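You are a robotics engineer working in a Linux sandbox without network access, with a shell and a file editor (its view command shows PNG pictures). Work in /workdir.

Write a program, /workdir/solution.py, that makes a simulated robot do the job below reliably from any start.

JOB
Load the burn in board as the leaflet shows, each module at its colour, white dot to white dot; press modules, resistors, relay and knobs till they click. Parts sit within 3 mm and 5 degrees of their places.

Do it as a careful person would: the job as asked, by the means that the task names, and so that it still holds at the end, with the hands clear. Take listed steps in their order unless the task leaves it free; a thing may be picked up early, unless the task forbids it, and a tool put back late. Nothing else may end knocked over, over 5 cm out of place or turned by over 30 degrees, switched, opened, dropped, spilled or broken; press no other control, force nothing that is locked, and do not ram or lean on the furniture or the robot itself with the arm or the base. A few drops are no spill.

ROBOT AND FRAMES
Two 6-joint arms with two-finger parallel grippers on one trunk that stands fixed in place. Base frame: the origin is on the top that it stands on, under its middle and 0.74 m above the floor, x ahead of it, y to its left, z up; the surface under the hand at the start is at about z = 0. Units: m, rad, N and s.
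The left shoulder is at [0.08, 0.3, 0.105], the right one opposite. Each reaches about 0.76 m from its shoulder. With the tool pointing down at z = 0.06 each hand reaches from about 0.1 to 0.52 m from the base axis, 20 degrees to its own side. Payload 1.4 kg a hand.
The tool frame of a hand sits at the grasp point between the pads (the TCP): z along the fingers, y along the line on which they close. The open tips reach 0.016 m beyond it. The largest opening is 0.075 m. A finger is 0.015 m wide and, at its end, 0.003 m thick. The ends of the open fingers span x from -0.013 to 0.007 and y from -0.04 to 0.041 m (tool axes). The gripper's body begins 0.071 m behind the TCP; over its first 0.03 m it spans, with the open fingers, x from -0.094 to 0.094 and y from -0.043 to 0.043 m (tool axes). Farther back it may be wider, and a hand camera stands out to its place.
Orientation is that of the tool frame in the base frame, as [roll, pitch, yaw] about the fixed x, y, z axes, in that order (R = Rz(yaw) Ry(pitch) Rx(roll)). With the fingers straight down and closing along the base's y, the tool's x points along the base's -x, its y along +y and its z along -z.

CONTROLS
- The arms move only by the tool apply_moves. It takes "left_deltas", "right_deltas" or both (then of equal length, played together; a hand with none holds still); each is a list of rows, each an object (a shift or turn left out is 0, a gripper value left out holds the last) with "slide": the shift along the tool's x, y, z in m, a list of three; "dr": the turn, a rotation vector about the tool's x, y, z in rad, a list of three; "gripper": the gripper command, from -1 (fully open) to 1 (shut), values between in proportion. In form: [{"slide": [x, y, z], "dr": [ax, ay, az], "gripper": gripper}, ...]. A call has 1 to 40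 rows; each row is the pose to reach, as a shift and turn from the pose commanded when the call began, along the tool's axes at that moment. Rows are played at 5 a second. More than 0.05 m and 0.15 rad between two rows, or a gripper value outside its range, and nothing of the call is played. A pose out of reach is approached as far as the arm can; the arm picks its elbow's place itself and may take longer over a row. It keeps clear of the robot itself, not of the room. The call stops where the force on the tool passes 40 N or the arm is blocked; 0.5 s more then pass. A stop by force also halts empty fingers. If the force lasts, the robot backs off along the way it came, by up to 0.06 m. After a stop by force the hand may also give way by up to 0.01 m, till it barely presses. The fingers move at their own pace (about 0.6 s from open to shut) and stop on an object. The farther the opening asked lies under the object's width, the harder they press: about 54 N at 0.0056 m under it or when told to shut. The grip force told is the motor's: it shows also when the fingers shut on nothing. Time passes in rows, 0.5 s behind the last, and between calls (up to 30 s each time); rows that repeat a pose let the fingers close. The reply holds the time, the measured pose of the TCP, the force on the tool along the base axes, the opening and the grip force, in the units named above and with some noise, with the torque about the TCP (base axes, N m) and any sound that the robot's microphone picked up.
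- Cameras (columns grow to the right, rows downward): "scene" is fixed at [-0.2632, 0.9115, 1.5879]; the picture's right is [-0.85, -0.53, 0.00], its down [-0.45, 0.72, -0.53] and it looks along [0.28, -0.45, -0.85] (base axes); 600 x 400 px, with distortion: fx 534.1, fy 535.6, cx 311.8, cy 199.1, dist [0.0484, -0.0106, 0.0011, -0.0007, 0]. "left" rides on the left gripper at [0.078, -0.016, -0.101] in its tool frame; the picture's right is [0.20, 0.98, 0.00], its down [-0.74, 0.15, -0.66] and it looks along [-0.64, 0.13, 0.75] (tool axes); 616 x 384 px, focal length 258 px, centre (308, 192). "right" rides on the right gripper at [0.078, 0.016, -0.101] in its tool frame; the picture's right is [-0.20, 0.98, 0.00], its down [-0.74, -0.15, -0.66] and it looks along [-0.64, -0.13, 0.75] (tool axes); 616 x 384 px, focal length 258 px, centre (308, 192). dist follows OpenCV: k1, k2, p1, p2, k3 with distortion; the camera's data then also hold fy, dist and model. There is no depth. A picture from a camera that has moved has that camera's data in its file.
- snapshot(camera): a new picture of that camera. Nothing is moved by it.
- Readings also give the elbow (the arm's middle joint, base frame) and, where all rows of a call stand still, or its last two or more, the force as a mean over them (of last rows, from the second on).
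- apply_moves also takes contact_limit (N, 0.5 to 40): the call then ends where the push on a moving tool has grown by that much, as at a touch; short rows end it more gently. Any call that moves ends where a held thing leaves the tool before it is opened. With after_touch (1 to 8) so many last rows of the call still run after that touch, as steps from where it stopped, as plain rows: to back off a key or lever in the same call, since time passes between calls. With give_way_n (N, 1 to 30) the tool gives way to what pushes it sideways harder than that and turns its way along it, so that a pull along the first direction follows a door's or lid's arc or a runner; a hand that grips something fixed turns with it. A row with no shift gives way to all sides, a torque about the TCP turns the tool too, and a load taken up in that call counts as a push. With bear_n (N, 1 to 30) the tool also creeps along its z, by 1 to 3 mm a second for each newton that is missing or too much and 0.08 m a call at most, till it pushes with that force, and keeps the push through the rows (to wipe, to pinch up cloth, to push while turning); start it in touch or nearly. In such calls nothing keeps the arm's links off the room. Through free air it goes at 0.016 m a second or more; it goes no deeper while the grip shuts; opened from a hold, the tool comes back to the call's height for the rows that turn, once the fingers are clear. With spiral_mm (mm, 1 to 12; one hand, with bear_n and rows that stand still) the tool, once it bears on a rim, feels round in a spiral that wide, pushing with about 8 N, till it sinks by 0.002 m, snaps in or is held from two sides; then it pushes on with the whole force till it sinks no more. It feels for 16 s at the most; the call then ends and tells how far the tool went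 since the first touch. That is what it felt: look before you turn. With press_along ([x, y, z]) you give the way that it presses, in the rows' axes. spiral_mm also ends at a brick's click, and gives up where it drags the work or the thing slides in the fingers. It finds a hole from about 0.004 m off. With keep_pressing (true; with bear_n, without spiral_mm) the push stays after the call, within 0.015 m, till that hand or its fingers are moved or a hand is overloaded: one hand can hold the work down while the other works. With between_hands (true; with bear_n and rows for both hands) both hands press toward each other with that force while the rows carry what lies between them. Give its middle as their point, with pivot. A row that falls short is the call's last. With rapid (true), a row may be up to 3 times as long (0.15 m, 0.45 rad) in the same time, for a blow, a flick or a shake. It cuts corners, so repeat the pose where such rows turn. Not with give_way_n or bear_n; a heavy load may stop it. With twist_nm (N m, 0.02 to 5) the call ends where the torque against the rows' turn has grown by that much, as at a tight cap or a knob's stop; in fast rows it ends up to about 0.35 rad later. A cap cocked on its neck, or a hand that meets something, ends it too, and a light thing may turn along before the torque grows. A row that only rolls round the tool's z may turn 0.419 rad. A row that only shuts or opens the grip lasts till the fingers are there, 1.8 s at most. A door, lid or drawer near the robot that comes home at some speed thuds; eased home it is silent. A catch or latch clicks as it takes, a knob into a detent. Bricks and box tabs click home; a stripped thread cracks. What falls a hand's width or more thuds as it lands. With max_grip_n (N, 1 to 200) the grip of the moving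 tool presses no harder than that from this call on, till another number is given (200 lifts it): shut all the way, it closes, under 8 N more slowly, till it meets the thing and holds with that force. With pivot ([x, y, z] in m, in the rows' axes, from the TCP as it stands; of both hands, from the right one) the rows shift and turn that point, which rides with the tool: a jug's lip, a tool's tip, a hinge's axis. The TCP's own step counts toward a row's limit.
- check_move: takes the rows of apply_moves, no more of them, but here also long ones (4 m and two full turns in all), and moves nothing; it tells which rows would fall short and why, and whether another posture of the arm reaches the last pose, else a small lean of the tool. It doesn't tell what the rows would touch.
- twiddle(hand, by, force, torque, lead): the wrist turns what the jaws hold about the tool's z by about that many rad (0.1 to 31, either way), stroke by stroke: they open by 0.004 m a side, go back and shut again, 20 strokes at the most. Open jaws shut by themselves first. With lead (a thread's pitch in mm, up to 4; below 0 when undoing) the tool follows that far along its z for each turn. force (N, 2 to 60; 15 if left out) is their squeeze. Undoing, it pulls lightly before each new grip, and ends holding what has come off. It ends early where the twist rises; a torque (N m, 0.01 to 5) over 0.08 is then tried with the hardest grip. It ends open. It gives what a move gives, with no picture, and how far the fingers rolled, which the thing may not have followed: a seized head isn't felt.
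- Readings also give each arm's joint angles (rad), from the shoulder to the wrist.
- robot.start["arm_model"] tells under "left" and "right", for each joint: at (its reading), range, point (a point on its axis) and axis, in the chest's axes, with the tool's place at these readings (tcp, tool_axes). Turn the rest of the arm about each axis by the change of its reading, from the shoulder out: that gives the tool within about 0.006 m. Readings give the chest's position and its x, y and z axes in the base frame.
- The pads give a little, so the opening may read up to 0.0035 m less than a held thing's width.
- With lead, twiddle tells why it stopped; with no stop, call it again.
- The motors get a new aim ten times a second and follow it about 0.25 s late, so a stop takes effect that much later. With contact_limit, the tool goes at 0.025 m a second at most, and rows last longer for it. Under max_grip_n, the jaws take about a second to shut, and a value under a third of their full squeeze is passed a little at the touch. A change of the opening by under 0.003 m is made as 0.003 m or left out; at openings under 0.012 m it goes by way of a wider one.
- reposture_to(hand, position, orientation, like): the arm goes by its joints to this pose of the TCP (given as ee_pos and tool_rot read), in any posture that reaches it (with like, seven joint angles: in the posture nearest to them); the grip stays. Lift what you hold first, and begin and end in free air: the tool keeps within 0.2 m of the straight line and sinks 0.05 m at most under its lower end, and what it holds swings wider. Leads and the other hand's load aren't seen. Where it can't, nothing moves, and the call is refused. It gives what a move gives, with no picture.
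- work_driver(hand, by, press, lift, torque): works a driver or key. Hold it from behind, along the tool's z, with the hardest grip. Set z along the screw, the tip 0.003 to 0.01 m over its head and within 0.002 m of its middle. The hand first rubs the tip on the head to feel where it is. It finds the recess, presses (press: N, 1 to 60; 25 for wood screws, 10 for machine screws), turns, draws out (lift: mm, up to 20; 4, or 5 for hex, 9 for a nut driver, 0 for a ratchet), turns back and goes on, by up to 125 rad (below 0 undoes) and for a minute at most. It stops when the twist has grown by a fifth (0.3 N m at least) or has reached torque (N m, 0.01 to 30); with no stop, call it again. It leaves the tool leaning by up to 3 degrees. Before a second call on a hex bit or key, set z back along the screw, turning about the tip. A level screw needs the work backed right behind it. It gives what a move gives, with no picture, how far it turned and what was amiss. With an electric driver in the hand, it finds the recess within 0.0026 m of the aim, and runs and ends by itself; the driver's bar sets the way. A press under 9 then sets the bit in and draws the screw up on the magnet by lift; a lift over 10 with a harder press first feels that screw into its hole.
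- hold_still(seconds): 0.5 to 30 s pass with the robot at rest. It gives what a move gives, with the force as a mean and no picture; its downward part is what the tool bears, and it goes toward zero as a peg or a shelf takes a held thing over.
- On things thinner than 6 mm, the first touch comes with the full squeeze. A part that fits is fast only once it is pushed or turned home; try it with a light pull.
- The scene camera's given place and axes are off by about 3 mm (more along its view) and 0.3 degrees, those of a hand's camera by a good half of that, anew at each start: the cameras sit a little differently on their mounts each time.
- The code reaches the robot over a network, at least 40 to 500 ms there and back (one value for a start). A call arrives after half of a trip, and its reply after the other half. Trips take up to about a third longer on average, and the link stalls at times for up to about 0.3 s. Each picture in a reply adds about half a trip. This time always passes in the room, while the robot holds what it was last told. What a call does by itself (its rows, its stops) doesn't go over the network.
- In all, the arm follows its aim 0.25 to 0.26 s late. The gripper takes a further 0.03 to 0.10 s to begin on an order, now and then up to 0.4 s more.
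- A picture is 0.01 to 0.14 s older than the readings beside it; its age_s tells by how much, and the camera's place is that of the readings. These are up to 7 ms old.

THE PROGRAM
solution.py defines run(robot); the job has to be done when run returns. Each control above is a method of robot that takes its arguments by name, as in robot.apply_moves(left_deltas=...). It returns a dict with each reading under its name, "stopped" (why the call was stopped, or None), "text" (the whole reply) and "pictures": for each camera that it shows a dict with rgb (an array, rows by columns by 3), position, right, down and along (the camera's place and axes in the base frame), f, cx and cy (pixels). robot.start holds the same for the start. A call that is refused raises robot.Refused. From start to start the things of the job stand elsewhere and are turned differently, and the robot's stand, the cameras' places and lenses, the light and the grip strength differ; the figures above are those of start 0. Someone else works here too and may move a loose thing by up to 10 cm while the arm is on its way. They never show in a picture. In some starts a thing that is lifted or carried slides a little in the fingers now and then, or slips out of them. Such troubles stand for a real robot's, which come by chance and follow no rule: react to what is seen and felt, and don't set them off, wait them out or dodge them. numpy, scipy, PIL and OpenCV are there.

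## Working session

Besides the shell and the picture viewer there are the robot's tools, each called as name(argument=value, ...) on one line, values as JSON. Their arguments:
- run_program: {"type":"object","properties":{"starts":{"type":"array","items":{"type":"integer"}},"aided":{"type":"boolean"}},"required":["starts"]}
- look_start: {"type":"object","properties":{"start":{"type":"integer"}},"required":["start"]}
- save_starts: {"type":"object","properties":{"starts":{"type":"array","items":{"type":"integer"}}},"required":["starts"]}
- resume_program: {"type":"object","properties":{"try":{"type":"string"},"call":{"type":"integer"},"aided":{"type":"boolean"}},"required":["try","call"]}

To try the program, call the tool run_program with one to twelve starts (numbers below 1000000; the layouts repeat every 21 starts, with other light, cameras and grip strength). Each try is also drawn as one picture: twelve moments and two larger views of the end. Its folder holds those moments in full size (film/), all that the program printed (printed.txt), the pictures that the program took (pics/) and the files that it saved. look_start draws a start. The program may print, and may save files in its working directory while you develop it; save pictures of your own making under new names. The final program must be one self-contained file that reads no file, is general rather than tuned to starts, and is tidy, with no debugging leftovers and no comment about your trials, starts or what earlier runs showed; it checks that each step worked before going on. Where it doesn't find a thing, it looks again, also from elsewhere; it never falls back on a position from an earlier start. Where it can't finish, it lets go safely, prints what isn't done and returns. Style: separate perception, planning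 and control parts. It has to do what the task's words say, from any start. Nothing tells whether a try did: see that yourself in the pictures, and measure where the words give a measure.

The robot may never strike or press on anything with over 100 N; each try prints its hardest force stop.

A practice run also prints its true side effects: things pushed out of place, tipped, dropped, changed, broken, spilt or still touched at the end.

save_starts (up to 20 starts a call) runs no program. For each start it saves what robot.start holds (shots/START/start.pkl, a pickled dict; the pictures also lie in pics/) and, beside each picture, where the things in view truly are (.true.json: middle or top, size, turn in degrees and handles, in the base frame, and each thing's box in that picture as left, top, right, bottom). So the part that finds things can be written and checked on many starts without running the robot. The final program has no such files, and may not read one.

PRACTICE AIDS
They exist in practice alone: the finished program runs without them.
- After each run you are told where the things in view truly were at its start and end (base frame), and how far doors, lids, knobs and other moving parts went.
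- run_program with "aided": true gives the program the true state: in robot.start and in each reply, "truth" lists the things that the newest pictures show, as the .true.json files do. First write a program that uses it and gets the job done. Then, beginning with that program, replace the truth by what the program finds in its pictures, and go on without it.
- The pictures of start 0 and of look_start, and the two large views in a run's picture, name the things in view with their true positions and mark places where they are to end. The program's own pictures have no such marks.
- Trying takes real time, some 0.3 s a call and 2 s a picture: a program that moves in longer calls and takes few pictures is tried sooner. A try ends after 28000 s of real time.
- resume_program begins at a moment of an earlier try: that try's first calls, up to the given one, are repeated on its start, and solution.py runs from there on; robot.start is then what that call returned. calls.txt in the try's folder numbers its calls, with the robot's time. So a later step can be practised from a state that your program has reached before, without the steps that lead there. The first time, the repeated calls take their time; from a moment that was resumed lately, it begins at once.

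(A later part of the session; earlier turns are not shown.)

View /workdir/runs/032_start101/film.png

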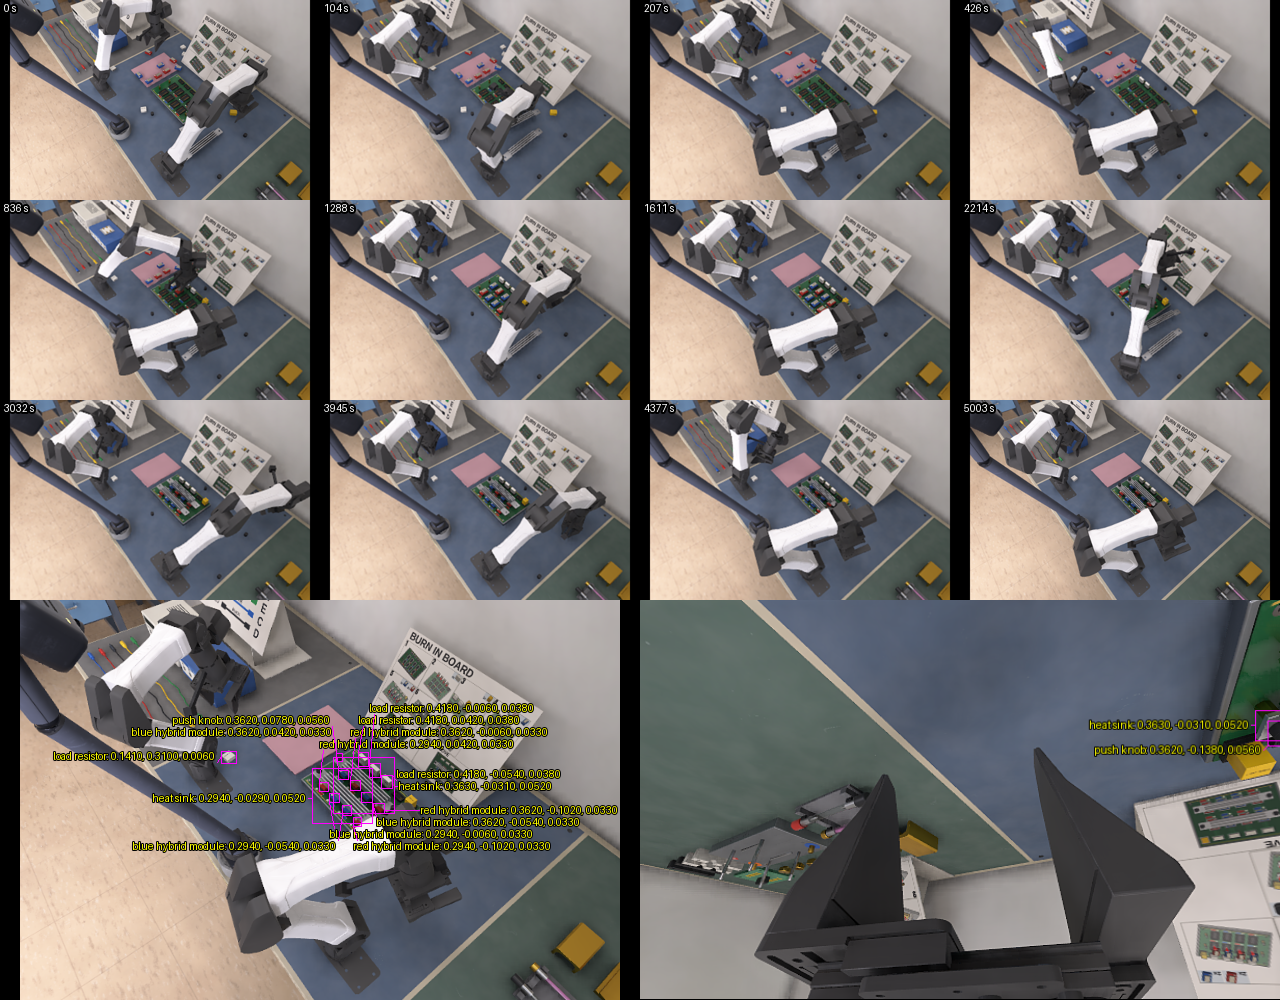

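```bash
cd /workdir && cat src/p9_job.py
```

```text
# ======================================================================================
# Control: the job
# ======================================================================================

PARK = {hand: np.array([0.35 * SIDE[hand], -0.65, 2.15, 1.35, 0, 0]) for hand in HANDS}
OTHER = dict(zip(HANDS, HANDS[::-1]))
SEEK = np.vstack([[(0, 0)] * 2, circle(0, 0, 1, 6)[[0, 3, 1, 4, 2, 5]], circle(0, 0, 1.8, 6)[:, ::-1]]) * MM
SEEK_SPREAD = {KNOB: 0.9, SINK: (1.9, 0.9)}
FINGERTIPS = mm((0, -15, 14), (0, 15, 14))
HAND_SPAN = 0.17
HOLD_FORCE, TAP_FORCE = 29, 34
MOST_STEPS, MOST_TROUBLES = 18, 7


class Rover:
    """Moves the arms about the bench, one at a time, and looks round with them."""

    def __init__(self, robot):
        self.arms = {hand: Arm(robot, hand) for hand in HANDS}
        for hand, arm in self.arms.items():
            arm.partner = self.arms[OTHER[hand]]
        self.scene = Scene(self.arms)
        self.lookouts = {hand: Lookouts(hand, HandView(robot.start["pictures"][hand], arm, arm.angles))
                         for hand, arm in self.arms.items()}
        self.seats, self.lost, self.suspicious = [], {}, False

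    def terrains(self, *without):
        """The bench alone, and for each hand the bench with the other arm parked."""
        unseen = [] if self.scene.surveyed else [(unseen_shape(self.scene.slack), self.scene.bench)]
        ground = Terrain(self.scene.things(*without) + unseen)
        return {None: ground, **{hand: Terrain([(arm_shape(other, PARK[other]), np.eye(4))], ground) for hand, other in OTHER.items()}}

    def travel(self, arm, goal, terrain, opening=None, load=()):
        outfit = Outfit(arm.calibration, max(arm.opening, opening or 0), np.reshape(load, (-1, 3)))
        for _ in range(3):
            path = plan_route(terrain, outfit, arm.angles, goal)
            if path is not None:
                return arm.fly(path, 0.8 if len(load) else 1.0, opening)
            self.get_clear(arm)
        raise Trouble(f"no clear way for the {arm.hand} arm")

    def get_clear(self, arm):
        """Makes an arm ready to travel after a move has been cut short; it rises aslant if the robot's body is above it."""
        if arm.tool[2, 3] < 0.075 or arm.hemmed_in:
            for way in (UP, -arm.tool[:3, 2], np.array([1.5, 0, 0.7]), np.array([0.7, SIDE[arm.hand], 0.3])):
                with contextlib.suppress(Trouble):
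                    return arm.rise(25 * MM, way)

    def park(self, hand):
        arm = self.arms[hand]
        if effort(arm.angles - PARK[hand]) > 0.1:
            self.travel(arm, PARK[hand], self.terrains()[hand])

    def park_both(self):
        for hand in sorted(HANDS, key=lambda hand: -effort(self.arms[hand].angles - PARK[hand])):
            self.park(hand)

    def draw_back(self):
        """Takes both hands up and back from where they are at first, before anything is known of the bench."""
        for arm in self.arms.values():
            arm.fly(joint_line(arm.angles, PARK[arm.hand]))

    def use(self, hand):
        self.park(OTHER[hand])
        return self.arms[hand]

    def look(self, arm):
        view = arm.snapshot()
        view.others = {OTHER[arm.hand]: self.arms[OTHER[arm.hand]].angles}
        return view

    def look_from(self, arm, worth):
        """Takes a picture from the lookout that is worth the most and can be reached; gives None if there is none."""
        angles, terrain, outfit = self.lookouts[arm.hand].angles, self.terrains()[arm.hand], Outfit(arm.calibration)
        worth = np.where(outfit.clears(terrain, angles, FREE), worth, 0)
        order = np.argsort(0.04 * effort(angles - arm.angles) - worth / max(worth.max(), 1e-9))
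        for k in order[worth[order] > 0][:12]:
            path = None if arm.calibration.dislike(angles[k]) else plan_route(terrain, outfit, arm.angles, angles[k])
            if path is not None:
                self.use(arm.hand)
                try:
                    arm.fly(path, opening=WIDEST)
                    return self.look(arm)
                except Trouble:
                    arm.calibration.shunned.append(angles[k])
                    self.get_clear(arm)
        return None

    def look_at_board(self, arm, board, views):
        """Takes a picture of the board, from elsewhere than this arm took these earlier ones."""
        lookouts = self.lookouts[arm.hand]
        worth = np.minimum(lookouts.detail(arm.calibration, apply(board, BOARD.patches["green"][::12, :3])), 1.0).sum(1)
        for view in views:
            if view.arm is arm:
                worth *= 1 - np.exp(-np.square((lookouts.angles - view.angles) * (1, 1, 1, 1, 1.5, 0.7)).sum(1))
        return self.look_from(arm, worth)

    def study_board(self, arm, wanted=4):
        """Looks at the board from several sides, which also tells how the arm and its camera truly stand."""
        scene, views, fits = self.scene, [], []
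        for _ in range(wanted + 6):
            board = planar(0.33, 0, -np.pi / 2) if scene.board is None else scene.board
            view = self.look_at_board(arm, board, views)
            if view is None:
                break
            views.append(view)
            arm.gain, arm.mount = colour_balance(views), fit_mount(views)
            for seen in views:
                seen.renew()
            fit = None if scene.board is None else search_board(view, BOARD, inverse(view.camera) @ board, 4 if len(fits) < 2 else 2)
            if fit is None or fit.quality < 0.62 or fit.count < 300:
                fit = find_board(view, BOARD)
            if fit is not None:
                fits.append((view, fit))
                scene.board = calibrate({hand: self.arms[hand].calibration for hand in HANDS},
                                        [sighting(*pair) for pair in scene.board_views + fits],
                                        view.camera @ fit.pose if scene.board is None else board)
                scene.bench, scene.slack = shift(*scene.board[:2, 3]), 0.0
            if len(fits) == wanted:
                break
        if len(fits) < 2:
            raise Trouble(f"the {arm.hand} camera does not find the board")
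        scene.board_views += fits
        return views

    def sweep(self, arm, points, weights, views, most):
        """Adds pictures until these points of the bench show about as well as this arm can show them."""
        lookouts = self.lookouts[arm.hand]
        detail = np.minimum(lookouts.detail(arm.calibration, points), 0.8)
        for row, camera in zip(detail, lookouts.cameras(arm.calibration)):
            row *= self.scene.openness(points, camera[:3, 3])
        for _ in range(most):
            top = TopView(self.scene, views)
            seen = np.max([top.detail(view, points) for view in views] + [np.zeros(len(points))], axis=0)
            worth = np.maximum(detail - seen, 0) ** 2 @ weights
            view = self.look_from(arm, worth * (worth > 0.004 * weights.sum()))
            if view is None:
                break
            views.append(view)
            detail[np.square(lookouts.angles - view.angles).sum(1) < 0.1] = 0

    def bench_points(self):
        points = bench_grid(0.025).reshape(-1, 3)
        x, y, _ = (points - self.scene.bench[:3, 3]).T
        return points[(np.abs(y) < 0.48) & (points[:, 0] > 0.04) & (x < 0.35) & ((x < 0.22) | (np.abs(y) > 0.15))]

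    def find_fixtures(self, views):
        """Finds the leaflet's stand and the mat, with more pictures of the bench's far part if these do not show them."""
        scene, points = self.scene, self.bench_points()
        for beyond in (0.25, 0.45, None):
            top = TopView(scene, views)
            scene.leaflet = top.best_match(LEAFLET, np.arange(-12, 13) * DEG, 0.3)
            scene.mat = top.best_match(MAT, np.arange(-90, 90, 2) * DEG, 0.3)
            if beyond is None or scene.leaflet is not None and scene.mat is not None:
                break
            for arm in self.arms.values():
                more = []
                self.sweep(arm, points, np.where(points[:, 0] > beyond, 1, 0.01), more, 4)
                views += more
        if scene.leaflet is None:
            raise Trouble("the leaflet's stand is not found")

    def survey(self):
        """Finds the board, its seats, the leaflet, the mat and the parts."""
        scene, views = self.scene, []
        for arm in self.arms.values():
            views += self.study_board(arm)
            points = self.bench_points()
            self.sweep(arm, points, np.where(points[:, 1] * SIDE[arm.hand] > -0.05, 1, 0.05), views, 7)
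        for view in views:
            view.place()
        self.find_fixtures(views)
        self.seats = board_seats(scene.board_views)
        self.collect(views, 1.0)
        scene.surveyed = True
        self.lost = {kind: None for kind in KINDS if self.count(kind) < kind.count}
        self.find_lost()

    def count(self, kind):
        return sum(part.kind is kind for part in self.scene.parts)

    def collect(self, views, least):
        """Adds the missing parts that these pictures show with at least this merit."""
        scene, top = self.scene, TopView(self.scene, views)
        for kind in KINDS:
            missing = kind.count - self.count(kind)
            for part in find_parts(scene, views, kind, missing) if missing > 0 else []:
                if part.merit < least:
                    break
                for mistaken in [other for other in scene.parts if overlaps(part, other)]:
                    self.forget(mistaken, mistaken.pose[:3, 3])
                scene.parts.append(part)
                if kind.lettering is not None:
                    for view in top.best_views(part.pose[:3, 3] + mm((0, 0, 20), (15, 0, 5), (-15, 0, 5)), 5):
                        refit_loose(scene, view, part)

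    def notice_newcomers(self, view, near):
        """Adds the parts that someone has moved to round a point; gives whether there were any.

        Their earlier places count as taken until a close look shows them empty.
        """
        known = len(self.scene.parts)
        for kind in KINDS:
            if sum(part.kind is kind and part.seated for part in self.scene.parts) < kind.count:
                self.scene.parts += find_newcomers(self.scene, view, kind, near)
        return len(self.scene.parts) > known

    def search(self, kind, near=None):
        """Looks for a missing part: round where it was last, then all over the bench, and ever less choosy."""
        known, points, views = self.count(kind), self.bench_points(), []
        stages = [(np.ones(len(points)), 6, least) for least in (1.25, 1.1)]
        if near is not None:
            stages.insert(0, (1.0 * (np.linalg.norm((points - near)[:, :2], axis=1) < 0.14), 2, 1.3))
        for weights, most, least in stages:
            for hand in sorted(HANDS, key=lambda hand: -SIDE[hand] * (weights @ points[:, 1])):
                taken = len(views)
                self.sweep(self.arms[hand], points, weights * np.where(points[:, 1] * SIDE[hand] > -0.1, 1, 0.1), views, most)
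                if len(views) > taken:
                    self.collect(views, least)
                if self.count(kind) > known:
                    return
        if views:
            self.collect(views, 0.7)

    def read_print(self, part):
        """Looks at the faces of a part on which its print may be, until it has been read."""
        for _ in range(3):
            if part.is_read():
                return
            faces = part.pose @ part.likely_ways() @ part.kind.lettering.frame
            if (faces[:, 2, 2] < -0.5).all():
                return
            worths = {hand: np.max([np.minimum(self.lookouts[hand].detail(arm.calibration, face[None, :3, 3], face[:3, 2])[:, 0], 1.3)
                                    for face in faces[faces[:, 2, 2] > -0.5]], axis=0) for hand, arm in self.arms.items()}
            hand = max(HANDS, key=lambda hand: np.sort(worths[hand])[-10])
            view = self.look_from(self.arms[hand], worths[hand] * (effort(self.lookouts[hand].angles - self.arms[hand].angles) > 0.3))
            if view is None or not is_sure(refit_loose(self.scene, view, part)):
                return

    def relocate(self, view, part):
        """Finds a part anew in a close picture; gives its pose as this arm sees it."""
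        scene = self.scene
        if part.kind is KNOB and scene.support(part.pose[:3, 3]) == 0:
            view = lit_up(view, part)
        fit = refit_loose(scene, view, part)
        if merit(fit) < 1.3:
            fit = best_fit([fit, refit_loose(scene, view, part, 7 * MM)])
        if merit(fit) < (1.1 if part.kind in MODULES else 1.5):
            other, blockers = fit_lying(scene, view, part.kind, part.pose[:3, 3], heading(part.pose[:3, 0]), part)
            if not is_sure(fit) or is_sure(other) and best_fit([fit, other], 0.12) is other:
                fit, part.votes = other, print_votes(view, part.kind, other.pose, blockers)
        if is_sure(fit):
            seen = view.camera @ fit.pose
            part.pose = laid_down(scene, part.kind, seen)
            return seen
        self.disbelieve(part)
        self.collect([view], 1.4)
        raise Trouble(f"the {part.kind.name} is not where it was")

    def forget(self, part, near):
        self.scene.parts.remove(part)
        self.lost[part.kind] = near

    def disbelieve(self, part):
        """Forgets a part that is not at its place, and doubts whatever looks like one there later."""
        self.forget(part, part.pose[:3, 3])
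        self.scene.phantoms.append((part.kind, part.pose[:3, 3]))

    def find_lost(self):
        """Looks for the parts that have gone missing, since they could be in the way."""
        while self.lost:
            kind, near = self.lost.popitem()
            if self.count(kind) < kind.count:
                self.search(kind, near)

    def inspect(self):
        """Looks the loaded board over with both hands; a seat whose part is missing in two pictures counts as empty again."""
        scene, views = self.scene, []
        misses = {seat: 0 for seat in self.seats if seat.part is not None}
        for arm in self.arms.values():
            self.suspicious, arm.pops = True, 0
        for hand in HANDS * 3:
            view = self.look_at_board(self.arms[hand], scene.board, views)
            if view is None:
                continue
            views.append(view)
            board = fit_loaded_board(scene, view)
            if board_is_sure(board):
                for seat in misses:
                    misses[seat] += is_missing(scene, view, seat.part, board.pose)
                if len(views) >= (4 if 1 in misses.values() else 2):
                    break
        for seat, count in misses.items():
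            if count > 1:
                print(f"{seat.name}: the part has left its seat")
                self.forget(seat.part, seat.part.pose[:3, 3])
                seat.part = None
< truncated lines 301-367 >
...ay_from=None):
        """Makes one transfer with a part; gives whether there was one to make."""
        transfer = self.plan(part, seat, away_from)
        if transfer is None:
            return False
        self.in_work = part
        for _ in range(5):
            arm, seen, changed = self.look_closely(part, transfer)
            if changed:
                self.read_print(part)
                transfer = self.plan(part, seat, away_from)
                if transfer is None:
                    raise Trouble(f"the {part.kind.name} cannot be reached")
            distance, angle = gap(arm.tool, shift(z=HOVER) @ seen @ transfer.onset)
            if transfer.hand == arm.hand and distance < 12 * MM and angle < 0.2:
                break
        else:
            raise Trouble(f"the hand does not get over the {part.kind.name}")
        self.pick(arm, part, seen, transfer)
        if not transfer.final:
            self.set_down(arm, part, transfer)
        elif part.is_read():
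            self.insert(arm, part, seat, transfer)
        else:
            self.put_aside(arm, part, transfer, transfer.target)
        return True

    def approach(self, arm, tool, height, terrain, opening=None, load=()):
        """Travels to this height above a tool pose."""
        self.aim = arm, arm.calibration.angles(tool)
        self.travel(arm, arm.calibration.angles(shift(z=height) @ tool), terrain, opening, load)

    def look_closely(self, part, transfer):
        """Looks at a part from just above its grip; gives the arm, the part's pose for it and whether a new plan is due."""
        arm, reading = self.use(transfer.hand), np.argmax(part.votes)
        self.approach(arm, part.pose @ transfer.onset, HOVER, self.terrains()[arm.hand], transfer.opening)
        view = self.look(arm)
        seen = self.relocate(view, part)
        distance, angle = gap(part.pose, transfer.source)
        crowded = self.notice_newcomers(view, part.pose[:3, 3])
        return arm, seen, crowded or distance > 4 * MM or angle > 0.06 or np.argmax(part.votes) != reading

    def pick(self, arm, part, seen, transfer):
        """Goes down round a part, closes on it and lifts it."""
        goal = seen @ transfer.onset
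        top = part.pose[2, 3] + np.abs(part.pose[2, :3]) @ part.kind.half
        above = shift(z=np.clip(top + 5 * MM - apply(goal, FINGERTIPS)[:, 2].min(), 0, HOVER)) @ goal
        arm.glide(above, opening=transfer.opening)
        arm.settle(above, FINGERTIPS, 1.5 * MM, 3)
        arm.glide(goal, 0.15)
        arm.settle(goal, FINGERTIPS, 1.0 * MM, 3, upward=1.3)
        if (apply(arm.tool, FINGERTIPS) - apply(goal, FINGERTIPS))[:, 2].mean() > 5 * MM:
            raise Trouble(f"the fingers do not get down round the {part.kind.name}")
        arm.set_fingers(0.0)
        if not -4.5 * MM < arm.opening - transfer.width < 2.5 * MM:
            if arm.opening < 3 * MM:
                self.disbelieve(part)
            arm.set_fingers(transfer.opening)
            raise Trouble(f"the fingers did not close on the {part.kind.name}")
        self.holding = arm, part, transfer
        arm.rise(HOVER)

    def carry(self, arm, part, transfer, height):
        """Carries the held part to this height above its target."""
        self.approach(arm, transfer.target @ transfer.grip, height, self.terrains(part)[arm.hand],
                      load=apply(inverse(transfer.grip), part_points(part.kind)))

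    def has_room(self, arm, part, tool):
        """Whether the hand, with the part in it, can take this pose."""
        outfit = Outfit(arm.calibration, arm.opening + 2 * RELEASE_GAP)
        return outfit.clears(self.terrains(part)[arm.hand], arm.calibration.angles(tool[None]), GRAZING, tool[None])[0]

    def set_down(self, arm, part, transfer):
        """Leaves the held part at a free spot."""
        self.carry(arm, part, transfer, HOVER)
        view, held = self.look(arm), inverse(transfer.grip)
        fit = fit_held(view, part.kind, held)
        held = view.mount @ fit.pose if is_traced(fit) else held
        part.pose, goal = view.tool @ held, transfer.target @ inverse(held)
        if self.notice_newcomers(view, transfer.target[:3, 3]):
            raise Trouble(f"something lies where the {part.kind.name} was to be set down")
        if not self.has_room(arm, part, goal):
            goal = transfer.target @ transfer.grip
        points = part_points(part.kind)
        lowest = min(apply(goal @ held, points)[:, 2].min(), apply(goal, hand_points(arm.hand, 20)[0])[:, 2].min() - 1.5 * MM)
        goal = shift(z=apply(transfer.target, points)[:, 2].min() - lowest - MM) @ goal
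        arm.glide(goal, 0.15)
        arm.set_fingers(min(transfer.width + 12 * MM, WIDEST))
        part.pose, self.holding = laid_down(self.scene, part.kind, levelled(arm.tool @ held)), None
        arm.rise(HOVER)

    def watch_seated(self, view, board, in_front):
        """Breaks off if a seated part has come loose; one picture's word for that is taken once for each part."""
        for part in self.scene.parts:
            if part.seated and part not in self.suspects and is_missing(self.scene, view, part, board, in_front):
                self.suspects.add(part)
                self.suspicious = True
        if self.needs_inspection():
            raise Trouble("something may have come loose on the board")

    def sight(self, arm, part, held):
        """The held part's pose in the tool's frame and the board's pose, as one picture shows them."""
        for _ in range(3):
            view = self.look(arm)
            fit = fit_held(view, part.kind, held)
            in_front = moved_planes(part.kind.shape.planes, fit.pose)
            board = fit_loaded_board(self.scene, view, in_front)
            if is_traced(fit) and board_is_sure(board):
                self.watch_seated(view, board.pose, in_front)
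                part.votes = part.votes + print_votes(view, part.kind, fit.pose)
                return view.mount @ fit.pose, view.camera @ board.pose
            arm.rise(10 * MM)
        raise Trouble(f"the {part.kind.name} in the fingers and the board do not both show")

    def line_up(self, arm, part, held, in_board, foot):
        """Steers the held part by sight to just above a pose on the board; gives its pose in the hand and the board's."""
        reading = np.argmax(part.votes)
        for _ in range(4):
            held, board = self.sight(arm, part, held)
            if np.argmax(part.votes) != reading:
                raise Trouble(f"the {part.kind.name} is the wrong way round")
            if not self.has_room(arm, part, shift(z=1.5 * MM) @ self.scene.board @ in_board @ inverse(held)):
                raise Trouble(f"the {part.kind.name} has slid too far in the fingers")
            gate, points = shift(z=part.kind.entry + 2.5 * MM) @ board @ in_board @ inverse(held), apply(held, foot)
            far = np.linalg.norm(apply(arm.tool, points) - apply(gate, points), axis=1).max()
            if far > 2 * MM:
                arm.glide(gate, 0.2)
            arm.settle(gate, points, 0.6 * MM)
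            if far < 4 * MM:
                break
        return held, board

    def insert(self, arm, part, seat, transfer):
        """Lowers the held part into its seat, presses it home and lets go.

        If it catches, the next try aims beside the last and allows for the arm's drift on the way down.
        """
        kind, clicks = part.kind, arm.clicks
        held, in_board = inverse(transfer.grip), inverse(self.scene.board) @ transfer.target
        foot = apply(inverse(in_board) @ seat.pose, np.c_[rectangle(0, 0, *2 * kind.half[:2]), [-kind.half[2]] * 4])
        self.carry(arm, part, transfer, kind.entry + SEAT_HOVER)
        height_error, drift = 0.0, np.zeros(2)
        for aside in SEEK * SEEK_SPREAD.get(kind, 1.2):
            aim = shift(*(aside - drift)) @ in_board
            held, board = self.line_up(arm, part, held, aim, foot)
            place = board @ aim
            goal = place @ inverse(held)
            if kind.entry > 8 * MM:
                arm.glide(shift(z=kind.entry - 8 * MM) @ goal, 0.08)
            arm.glide(goal, 0.08)
            rest = arm.command
            arm.ease_to(rest + arm.strain(place[:3, 3], 5))
            *sideways, standing = (apply(arm.tool @ held, foot) - apply(place, foot)).mean(0) @ board[:3, :3]
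            drift = (drift + np.clip(sideways, -2.5 * MM, 2.5 * MM)) / 2
            entered = standing - height_error < 0.5 * kind.entry
            if entered and kind is not SINK and arm.clicks == clicks:
                arm.press(place[:3, 3], rest, HOLD_FORCE)
                entered = standing < MM
            else:
                height_error = np.clip(standing - kind.entry, height_error, 1.5 * MM)
                arm.ease_to(rest)
            if entered or arm.clicks > clicks:
                break
            arm.glide(shift(z=kind.entry + 2.5 * MM) @ goal, 0.15)
        else:
            raise Trouble(f"the {kind.name} does not go in")
        arm.set_fingers(transfer.width + 2 * RELEASE_GAP)
        part.pose, self.holding = transfer.target, None
        if arm.clicks > clicks:
            part.seated, seat.part = True, part
        arm.rise(HOVER)
        self.confirm(arm, part, seat, arm.clicks > clicks)

    def confirm(self, arm, part, seat, clicked):
        """Takes a part as home if it has clicked or, for a heat sink, if it is seen lying on its posts."""
        home = clicked
        if not clicked:
            view, place = self.look(arm), part.pose
            board = fit_loaded_board(self.scene, view, moved_planes(part.kind.shape.planes, inverse(view.camera) @ place))
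            fit = fit_seated(self.scene, view, part, board.pose)
            seen = self.scene.board @ inverse(board.pose) @ fit.pose
            off = np.abs(apply(seen, part_points(part.kind)) - apply(place, part_points(part.kind))).max(0)
            if is_traced(fit) and off[:2].max() < 2 * MM:
                home = off[2] < 2.5 * MM if part.kind is SINK else self.tap(part, off[2])
            if is_traced(fit) and not home:
                part.pose = seen
        part.seated, seat.part = home, part if home else None
        if not home:
            raise Trouble(f"the {part.kind.name} is not home")

    def tap(self, part, raised):
        """Presses a part that stands in its seat with the shut fingertips; gives whether it clicked."""
        top = part.pose[:3, 3] + (np.abs(part.pose[2, :3]) @ part.kind.half) * UP
        hand, tool = pressing_pose(self.arms, self.terrains(part), top)
        if hand is None:
            return False
        arm = self.use(hand)
        self.approach(arm, tool, raised + 15 * MM, self.terrains()[hand], 0.0)
        view = self.look(arm)
        board = fit_loaded_board(self.scene, view, moved_planes(part.kind.shape.planes, inverse(view.camera) @ part.pose))
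        if not board_is_sure(board):
            return False
        goal, clicks = view.camera @ board.pose @ inverse(self.scene.board) @ tool, arm.clicks
        arm.glide(shift(z=raised + 3 * MM) @ goal, 0.2)
        arm.settle(shift(z=raised + 3 * MM) @ goal, mm((0, 0, 14)), MM)
        arm.glide(goal, 0.08)
        arm.press(top, arm.command, TAP_FORCE)
        arm.rise(HOVER)
        return arm.clicks > clicks

    def put_aside(self, arm, part, transfer, like):
        """Sets the held part down at the nearest free spot, the same way up as in the pose like."""
        terrains = self.terrains(part)
        places = spare_places(terrains[None], part.kind, same_side_up(like))[0]
        tools = places @ transfer.grip
        angles = arm.calibration.angles(tools)
        good = Outfit(arm.calibration, transfer.width + 12 * MM).clears(terrains[arm.hand], angles, TIGHT, tools)
        good &= joint_room(arm.calibration.angles(shift(z=HOVER) @ tools)) > 0.03
        prices = effort(angles[good] - arm.angles) + 3 * arm.calibration.dislike(angles[good])
        self.set_down(arm, part, replace(transfer, target=places[good][prices.argmin()] if good.any() else transfer.source))

    def recover(self):
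        """Gets the hands free and clear again after a step has gone wrong."""
        if self.aim is not None:
            arm, angles = self.aim
            arm.calibration.shunned.append(angles)
        self.aim = None
        if self.holding:
            arm, part, transfer = self.holding
            if arm.opening < transfer.width - 7 * MM:
                self.holding = None
                self.forget(part, arm.tool[:3, 3])
        for hand in HANDS:
            self.get_clear(self.arms[hand])
        if self.holding:
            self.put_aside(arm, part, transfer, transfer.source)
        self.find_lost()

    def attempt(self, name, step, *arguments):
        """Takes a step, after making good what the last one left undone; gives how many troubles it counts for."""
        try:
            if self.upset:
                self.recover()
            self.upset, self.aim = False, None
            step(*arguments)
            return 0
        except SETBACKS as trouble:
            print(f"{name}: {trouble}")
            self.upset = True
            return 3 if isinstance(trouble, Stuck) else 1

    def fill(self, seats):
        """Works on the first empty one of these seats, until each has its part or too much has gone wrong with it."""
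        patience = dict.fromkeys(seats, MOST_STEPS)
        while empty := [seat for seat in seats if seat.part is None and patience[seat] > 0]:
            patience[empty[0]] -= 1 + 1.5 * self.attempt(empty[0].name, self.advance, empty[0])

    def complete(self, seats):
        """Fills these seats and looks them over; those that are empty then get a second turn."""
        for _ in range(2):
            self.fill(seats)
            self.attempt("inspection", self.inspect)
            if all(seat.part is not None for seat in seats) and not self.needs_inspection():
                return

    def let_go(self):
        """Puts down what is still held and parks both arms."""
        for _ in range(MOST_TROUBLES):
            self.lost.clear()
            if not self.attempt("parking", self.park_both):
                return
        print("not done: the arms are not parked")

    def load(self):
        """Surveys the bench and fills the seats in the leaflet's order, checking each layer before the next covers it."""
        self.attempt("drawing back", self.draw_back)
        for _ in range(3):
            if not self.seats:
                self.attempt("survey", self.survey)
        for later in ((SINK, KNOB), (KNOB,), ()) if self.seats else ():
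            self.complete([seat for seat in self.seats if seat.kind not in later])
        self.let_go()
        missing = [seat.name for seat in self.seats if seat.part is None] if self.seats else ["the whole board"]
        print("not done: " + ", ".join(missing) if missing else "the board is loaded")


def run(robot):
    Job(robot).load()
```

```bash
cd /workdir && sed -n 300,370p src/p9_job.py; cat src/p7_grips.py
```

```text
        self.suspicious = False
        self.find_lost()
        self.park_both()

    def needs_inspection(self):
        """Whether a seated part has been heard or seen to come loose."""
        return self.suspicious or any(arm.pops for arm in self.arms.values())


class Job(Rover):
    """Brings the parts to their seats."""

    def __init__(self, robot):
        super().__init__(robot)
        self.in_work = self.holding = self.aim = None
        self.upset, self.suspects = False, set()

    def choose(self, seat):
        """The loose parts that fit a seat: first any that lies on the board, then the one in work, then the handiest."""
        parts = [part for part in self.scene.parts if part.kind is seat.kind and not part.seated]
        parts.sort(key=lambda part: -part.pose[1, 3])
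        rank = sum(peer.kind is seat.kind and peer.part is None and peer.pose[0, 3] < seat.pose[0, 3] for peer in self.seats)
        return sorted(parts, key=lambda part: (self.scene.support(part.pose[:3, 3]) <= MAT_TOP, part is not self.in_work,
                                               abs(parts.index(part) - rank)))

    def plan(self, part, seat, away_from=None, ignoring=()):
        """The first transfer that brings a part to a seat or, with no seat, away from a point.

        A part that lies upside down goes onto its side first.
        """
        terrains, kind, to_seat = self.terrains(part, *ignoring), part.kind, False
        if seat is None:
            goals = spare_places(terrains[None], kind, same_side_up(part.pose))[0]
            goals = goals[np.linalg.norm(goals[:, :3, 3] - away_from, axis=1) > HAND_SPAN + kind.half.max()]
        else:
            goals = part.goals(self.scene.board @ seat.pose)
            to_seat = goals[0, 2, :3] @ same_side_up(part.pose)[0, 2, :3] > -0.9
            if not to_seat:
                goals = spare_places(terrains[None], kind, tipped_over(kind, part.pose)).reshape(-1, 4, 4)
        return TransferPlanner(self.arms, terrains, kind, part.pose, goals, to_seat).first_transfer() if len(goals) else None

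    def advance(self, seat):
        """Brings a part one transfer nearer to a seat, or clears a neighbour that is in its way."""
        if self.needs_inspection():
            return self.inspect()
        if not self.choose(seat):
            self.search(seat.kind)
        for part in self.choose(seat):
            self.read_print(part)
            if self.move(part, seat):
                return
        if not any(self.clear_round(part, seat) for part in self.choose(seat)):
            for part in self.choose(seat):
                self.disbelieve(part)
            raise Stuck(f"no {seat.kind.name} is found within reach")

    def clear_round(self, part, seat):
        """Moves a neighbour aside that keeps the hands from a part; gives whether there was one."""
        point = part.pose[:3, 3]
        others = [other for other in self.scene.parts if other is not part and not other.seated and distance_to(other, point) < HAND_SPAN]
        others.sort(key=lambda other: distance_to(other, point))
        for count in range(1, len(others) + 1):
            if self.plan(part, seat, None, others[:count]) is not None:
                return any(self.move(other, None, point) for other in others[:count][::-1])
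        return False

    def move(self, part, seat, away_from=None):
        """Makes one transfer with a part; gives whether there was one to make."""
        transfer = self.plan(part, seat, away_from)
        if transfer is None:
            return False


# ======================================================================================
# Planning: grips, and setting parts down to take them anew
# ======================================================================================

HOVER, SEAT_HOVER = 32 * MM, 14 * MM
DEPTHS = np.r_[-10:-2:1.5, -1.5:9.1:1] * MM
# Room round a hand that takes or leaves a part, as for routes, each with the gap beside the part and a price.
GRADES = (((8, 1.5, 14, 3.5), 7 * MM, 0.0), ((4, 1.5, 10, 3), 5.5 * MM, 0.3), ((2, 1, 6, 2), 4 * MM, 1.0))
RELEASE_GAP = 3 * MM
LEAN = 10 * DEG


class Grips:
    """The ways to hold a kind of part: tool poses in its frame, one row a direction and one column a depth."""

    def __init__(self, kind):
        sink = kind is SINK
        axes = (1,) if sink or kind is KNOB else (0, 1) if kind in MODULES else (0, 1, 2)
        tilts = np.arange(-30, 31, 5) if sink else np.arange(0, 360, 5)
        offsets = mm(0, -30, 30, -60, 60) if sink else mm(0)
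        frames, widths = [], []
        for axis, sign, tilt, offset in itertools.product(axes, (1, -1), tilts, offsets):
            closing, ahead = sign * np.eye(3)[axis], -np.eye(3)[0 if axis == 2 else 2]
            frames.append(pose(np.c_[np.cross(closing, ahead), closing, ahead], (offset, 0, 0)) @ turn(1, tilt * DEG))
            widths.append(2 * kind.half[axis])
        self.kind, self.widths = kind, np.array(widths)
        self.poses = np.array(frames)[:, None] @ pose(None, np.outer(DEPTHS - FINGER_TIP, UP))
        pad = apply(self.poses, mm(*itertools.product(np.arange(-5, 6, 2), [0], np.arange(-13.5, 14, 1))))
        top = np.array([1, 1, 3.5 * MM if kind in MODULES else 1])
        cover = ((np.abs(pad) < kind.half) & (pad < top)).all(-1).sum(-1) * 2.0
        self.costs = np.where(cover >= 32, 30 / np.maximum(cover, 1) + ramp(cover, 48, 32), np.inf)
        self.costs += np.abs(np.array(frames)[:, :1, 3]) / (40 * MM)

    def off_the_floor(self, T, floor=0.0):
        """Which grips keep the hand above the part's lowest corner, and that much higher, when it lies at T."""
        up = T[2, :3]
        ends, rest = (points[ConvexHull(points).vertices] for points in hand_points("left", 40))
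        rise, base = up @ self.poses[..., :3, :3], self.poses[..., :3, 3] @ up + np.abs(up) @ self.kind.half
        mirrored = rest * (1, -1, 1)
        return ((base + (rise @ ends.T).min(-1) > floor + 1.7 * MM)
                & (base + (rise @ np.vstack([rest, mirrored]).T).min(-1) > 3.6 * MM))


grips_of = lru_cache(maxsize=None)(Grips)


@dataclass
class Transfer:
    """One arm takes a part that lies at source and brings it to target.

    onset and grip are the tool's poses in the part's frame before and after the fingers have closed.
    """
    hand: str
    onset: np.ndarray
    grip: np.ndarray
    width: float
    opening: float
    source: np.ndarray
    target: np.ndarray
    final: bool
    cost: float


def free_spots(terrain, count=14, least=30 * MM):
    """Level places on the bench with room round them, spread over where the arms reach well."""
    coarse = terrain.heights[::5, ::5] * terrain.STEP
    level = (cv2.morphologyEx(coarse, cv2.MORPH_GRADIENT, np.ones((3, 3))) < 0.5 * MM) & (coarse < MAT_TOP + MM)
    room = cv2.distanceTransform(level.astype(np.uint8), cv2.DIST_L2, 5) * 5 * MM
    points = np.concatenate([np.moveaxis(np.indices(coarse.shape), 0, -1) * 5 * MM + terrain.CORNER, coarse[..., None]], -1)
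    reach = np.array([np.linalg.norm(points[..., :2] - ARM_BASE[hand][:2], axis=-1) for hand in HANDS])
    good = (room > least) & (points[..., 0] > 0.15) & (np.abs(points[..., 1]) < 0.42) & (np.abs(reach - 0.34) < 0.11).any(0)
    points, worth = points[good], (np.minimum(room, 0.08) + 0.04 * (reach.max(0) < 0.45))[good]
    spots = []
    while len(spots) < count and len(worth) and worth.max() > 0:
        spots.append(points[worth.argmax()])
        worth = worth * ramp(np.linalg.norm(points - spots[-1], axis=1), 0.04, 0.12)
    return spots


def spare_places(ground, kind, faces):
    """Poses at the free spots in which a part lies clear of everything, one row for each of these ways up."""
    yaws = np.arange(0, 360, 30) * DEG
    spots = [resting(kind, faces, spot, spot[2], yaws) for spot in free_spots(ground)]
    places = np.reshape(spots, (len(spots), len(faces), len(yaws), 4, 4)).swapaxes(0, 1).reshape(len(faces), -1, 4, 4)
    outline = apply(places, part_points(kind))
    support = outline[..., 2].min(-1)
    flat = (ground.height(outline, 12).max(-1) < support + MM) & (ground.height(outline).min(-1) > support - MM)
    return places[:, flat.all(0)]


def same_side_up(T):
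    return FACES_UP[[np.argmax(FACES_UP[:, 2, :3] @ T[2, :3])]]


def leaning(face, up):
    """A way up that leans a little toward another, so that a part left like this tips the rest itself."""
    return face @ from_vector(np.r_[0, 0, 0, np.cross(up, face[2, :3]) * LEAN])


def tipped_over(kind, T):
    """The ways up in which a part at T is nearly turned onto one of its broadest sides."""
    up = same_side_up(T)[0, 2, :3]
    sides = FACES_UP[FACES_UP[:, 2, :3] @ up == 0]
    heights = np.abs(sides[:, 2, :3]) @ kind.half
    return np.array([leaning(side, up) for side in sides[heights == heights.min()]])


class TransferPlanner:
    """Finds the cheapest chain of up to four transfers that brings a part to one of its goal poses.

    The places are the part's pose, the goals and poses at free spots. A table holds the price of each
    grip of each arm at each place; the room round the hand is checked only for chains that look best.
    """

    def __init__(self, arms, terrains, kind, source, goals, to_seat):
        self.arms, self.terrains, self.kind, self.grips = [arms[hand] for hand in HANDS], terrains, kind, grips_of(kind)
        self.source, self.places, self.prices = source, goals, self.first_prices(goals, pressing=to_seat)
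        self.at_goal, self.at_seat = np.arange(len(goals)), np.arange(len(goals) * to_seat)
        self.at_source = self.add_places(source @ turn(2, heading(source[2])) @ kind.same_use if kind is KNOB else source[None])
        self.leaning = self.tipped = np.zeros(0, int)
        self.gaps, self.skews = {}, {}

    def add_places(self, places):
        """Adds places to the table and gives their numbers."""
        self.places = np.concatenate([self.places, places])
        self.prices = np.concatenate([self.prices, self.first_prices(places)])
        return np.arange(len(self.places) - len(places), len(self.places))

    def first_prices(self, places, pressing=False):
        """Prices by posture alone, for each place, arm, direction and depth."""
        grips, prices, cleared = self.grips, [], {}
        floor = self.kind.entry if pressing and self.kind not in (SINK, KNOB) else 0.0
        for T in places:
            key = tuple(T[2, :3].round(3))
            if key not in cleared:
                cleared[key] = grips.off_the_floor(T, floor) & np.isfinite(grips.costs)
            prices.append(np.where(cleared[key], 0, np.inf))
        prices = np.array(prices, np.float32).reshape(-1, 1, *grips.costs.shape).repeat(2, axis=1)
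        place, direction = np.nonzero(np.isfinite(prices[:, 0]).any(-1))
        tools = places[place] @ grips.poses[direction, len(DEPTHS) // 2]
        tilt = np.arccos(np.clip(-tools[:, 2, 2], -1, 1)) / DEG
        tilt_price = np.where(tilt < 42, np.square(tilt / 37) + 3 * ramp(tilt, 20, 42), np.inf) if pressing else np.square(tilt / 100)
        above = shift(z=self.kind.entry + SEAT_HOVER if pressing else HOVER) @ tools
        for k, arm in enumerate(self.arms):
            angles = arm.calibration.angles(tools)
            room = np.minimum(joint_room(angles), joint_room(arm.calibration.angles(above)) + 0.02)
            clearance = body_room(arm.hand, angles)
            price = tilt_price + 0.4 * ramp(room, 0.2, 0.03) + ramp(clearance, 30 * MM, 0) + 0.8 * arm.calibration.dislike(angles)
            price += 0.02 * np.nan_to_num(np.abs(angles[:, 5])) + 0.15 * ramp(np.nan_to_num(effort(angles - arm.angles)), 0.2, 0.5)
            prices[place, k, direction] += np.where((room > 0.035) & (clearance > MM), price, np.inf)[:, None]
        return prices

    def add_spots(self):
        """Adds poses at the free spots: as the part lies, as it is wanted and, if it has to be stood up, leaning."""
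        face, wanted = (same_side_up(self.places[places[0]])[0] for places in (self.at_source, self.at_goal))
        tipping = len(self.at_seat) and face[2, :3] @ wanted[2, :3] == 0
        faces = [face, wanted, leaning(wanted, face[2, :3])] if tipping else [face]
        added = [self.add_places(row) for row in spare_places(self.terrains[None], self.kind, np.array(faces))]
        if tipping:
            self.tipped, self.leaning = added[1:]

    def add_skews(self):
        """Adds grips that come a little askew at the source and turn the part their way as they close."""
        sources, closing = self.places[self.at_source], self.grips.poses[:, 0, :3, 1]
        up = same_side_up(sources[0])[0, 2, :3]
        rolls = [0 * up] + [side * 12 * DEG * axis for axis in np.eye(3) if axis @ up == 0 for side in (-1, 1)]
        for yaw, roll in itertools.product((0,) if self.kind is KNOB else np.arange(-28, 29, 14) * DEG, rolls):
            skew = yaw * up + roll
            if skew.any():
                added = self.add_places(sources @ from_vector(np.r_[0, 0, 0, skew]))
                self.prices[added] += np.where(np.abs(closing @ skew) < 0.01, 3 * np.linalg.norm(skew), np.inf)[:, None]
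                self.at_source = np.r_[self.at_source, added]
                self.skews.update({place: skew for place in added})

    def check(self, place, k, direction):
        """Adds the price of tight room and a blocked view to all depths of a grip; gives whether that was done before."""
        if (place, k, direction) in self.gaps:
            return True
        arm, width = self.arms[k], self.grips.widths[direction]
        tools = self.places[place] @ self.grips.poses[direction]
        angles = arm.calibration.angles(tools)
        extra, gaps = np.full(len(DEPTHS), np.inf), np.zeros(len(DEPTHS))
        for room, beside, price in GRADES:
            open_ones = np.isfinite(self.prices[place, k, direction]) & np.isinf(extra)
            if place in self.at_seat:
                beside, room = RELEASE_GAP, (min(room[0], 4), *room[1:])
            beside += 18 * MM * np.linalg.norm(self.skews.get(place, 0))
            if open_ones.any():
                outfit = Outfit(arm.calibration, min(width + 2 * beside, WIDEST))
                open_ones[open_ones] = outfit.clears(self.terrains[arm.hand], angles[open_ones], room, tools[open_ones])
                extra[open_ones], gaps[open_ones] = price, beside
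        if place not in self.at_seat:
            eyes = (shift(z=HOVER) @ tools @ CAMERA_MOUNT[arm.hand])[:, :3, 3]
            extra += 3 * ~self.terrains[None].clears(np.linspace(self.places[place][:3, 3], eyes, 40, axis=1), 0, 0)
        self.prices[place, k, direction] += extra
        self.gaps[place, k, direction] = gaps
        return False

    def cheapest(self):
        """The price of the best chain by the present table, and its transfers as (from, to, arm, direction, depth)."""
        prices = self.prices.reshape(len(self.places), -1)
        holding = 1 + np.tile(self.grips.costs.ravel(), 2).astype(np.float32)
        used = np.flatnonzero(np.isfinite(holding) & np.isfinite(prices).any(0))
        prices, holding = prices[:, used], holding[used]
        reached = np.full(len(self.places), np.inf, np.float32)
        reached[self.at_source] = 0
        best, steps = (np.inf, []), []
        for _ in range(4):
            live = np.flatnonzero(np.isfinite(reached))
            if not len(live) or not len(used) or reached.min() + 1 > best[0]:
                break
            taking = reached[live, None] + prices[live]
            leaving = taking.min(0) + holding + prices
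            reached, left_at = leaving.min(1), np.arange(len(leaving))
            better = reached[self.leaning] < reached[self.tipped] + 0.3
            left_at[self.tipped[better]] = self.leaning[better]
            reached = reached[left_at]
            reached[self.leaning] = np.inf
            steps.append((live[taking.argmin(0)], leaving.argmin(1), left_at))
            end = self.at_goal[reached[self.at_goal].argmin()]
            if reached[end] < best[0]:
                best = (reached[end], [])
                for origins, choices, left_at in steps[::-1]:
                    end = left_at[end]
                    grip = choices[end]
                    best[1].insert(0, (origins[grip], end, *np.unravel_index(used[grip], self.prices.shape[1:])))
                    end = origins[grip]
            reached[self.at_goal] = reached[self.at_source] = np.inf
        return best

    def solve(self):
        for _ in range(400):
            cost, chain_of = self.cheapest()
            visits = [(place, k, direction) for a, b, k, direction, _ in chain_of for place in (a, b)]
            if all([self.check(*visit) for visit in visits]):
                return cost, chain_of
            for place, k, _ in visits:
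                for direction in np.flatnonzero(np.isfinite(self.prices[place, k]).any(-1)):
                    self.check(place, k, direction)
        return np.inf, []

    def first_transfer(self):
        """The transfer to begin with, or None."""
        cost, chain_of = self.solve()
        if cost > 2.7:
            self.add_spots()
            cost, chain_of = self.solve()
        if cost > 8:
            self.add_skews()
            cost, chain_of = self.solve()
        if not chain_of:
            return None
        start, end, k, direction, depth = chain_of[0]
        width, grip = self.grips.widths[direction], self.grips.poses[direction, depth]
        askew = inverse(self.source) @ self.places[start]
        own = askew @ from_vector(np.r_[0, 0, 0, -self.skews.get(start, 0 * UP)])
        return Transfer(HANDS[k], askew @ grip, own @ grip, width, min(width + 2 * self.gaps[start, k, direction][depth], WIDEST),
                        self.source, self.places[end] @ inverse(own), end in self.at_seat, cost)


def pressing_pose(arms, terrains, point):
    """The hand and the tool pose with which shut fingertips press best on a point, or None twice."""
    tilts, ways, rolls = np.meshgrid(np.arange(0, 36, 5), np.arange(0, 360, 30), np.arange(0, 360, 30))
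    tilts, ways, rolls = (angles.ravel() * DEG for angles in (tilts, ways, rolls))
    tools = pose(None, point) @ turn(2, ways) @ turn(1, tilts) @ turn(2, rolls) @ DOWN @ shift(z=-14.4 * MM)
    prices = []
    for hand in HANDS:
        angles = arms[hand].calibration.angles(tools)
        good = Outfit(arms[hand].calibration, 0.0).clears(terrains[hand], angles, ROOMY, tools)
        good &= joint_room(arms[hand].calibration.angles(shift(z=HOVER) @ tools)) > 0.03
        prices.append(np.where(good, tilts + 0.3 * ramp(joint_room(angles), 0.2, 0) + 0.02 * np.abs(angles[:, 5]), np.inf))
    k, best = np.unravel_index(np.argmin(prices), np.shape(prices))
    return (HANDS[k], tools[best]) if np.isfinite(prices[k][best]) else (None, None)
```

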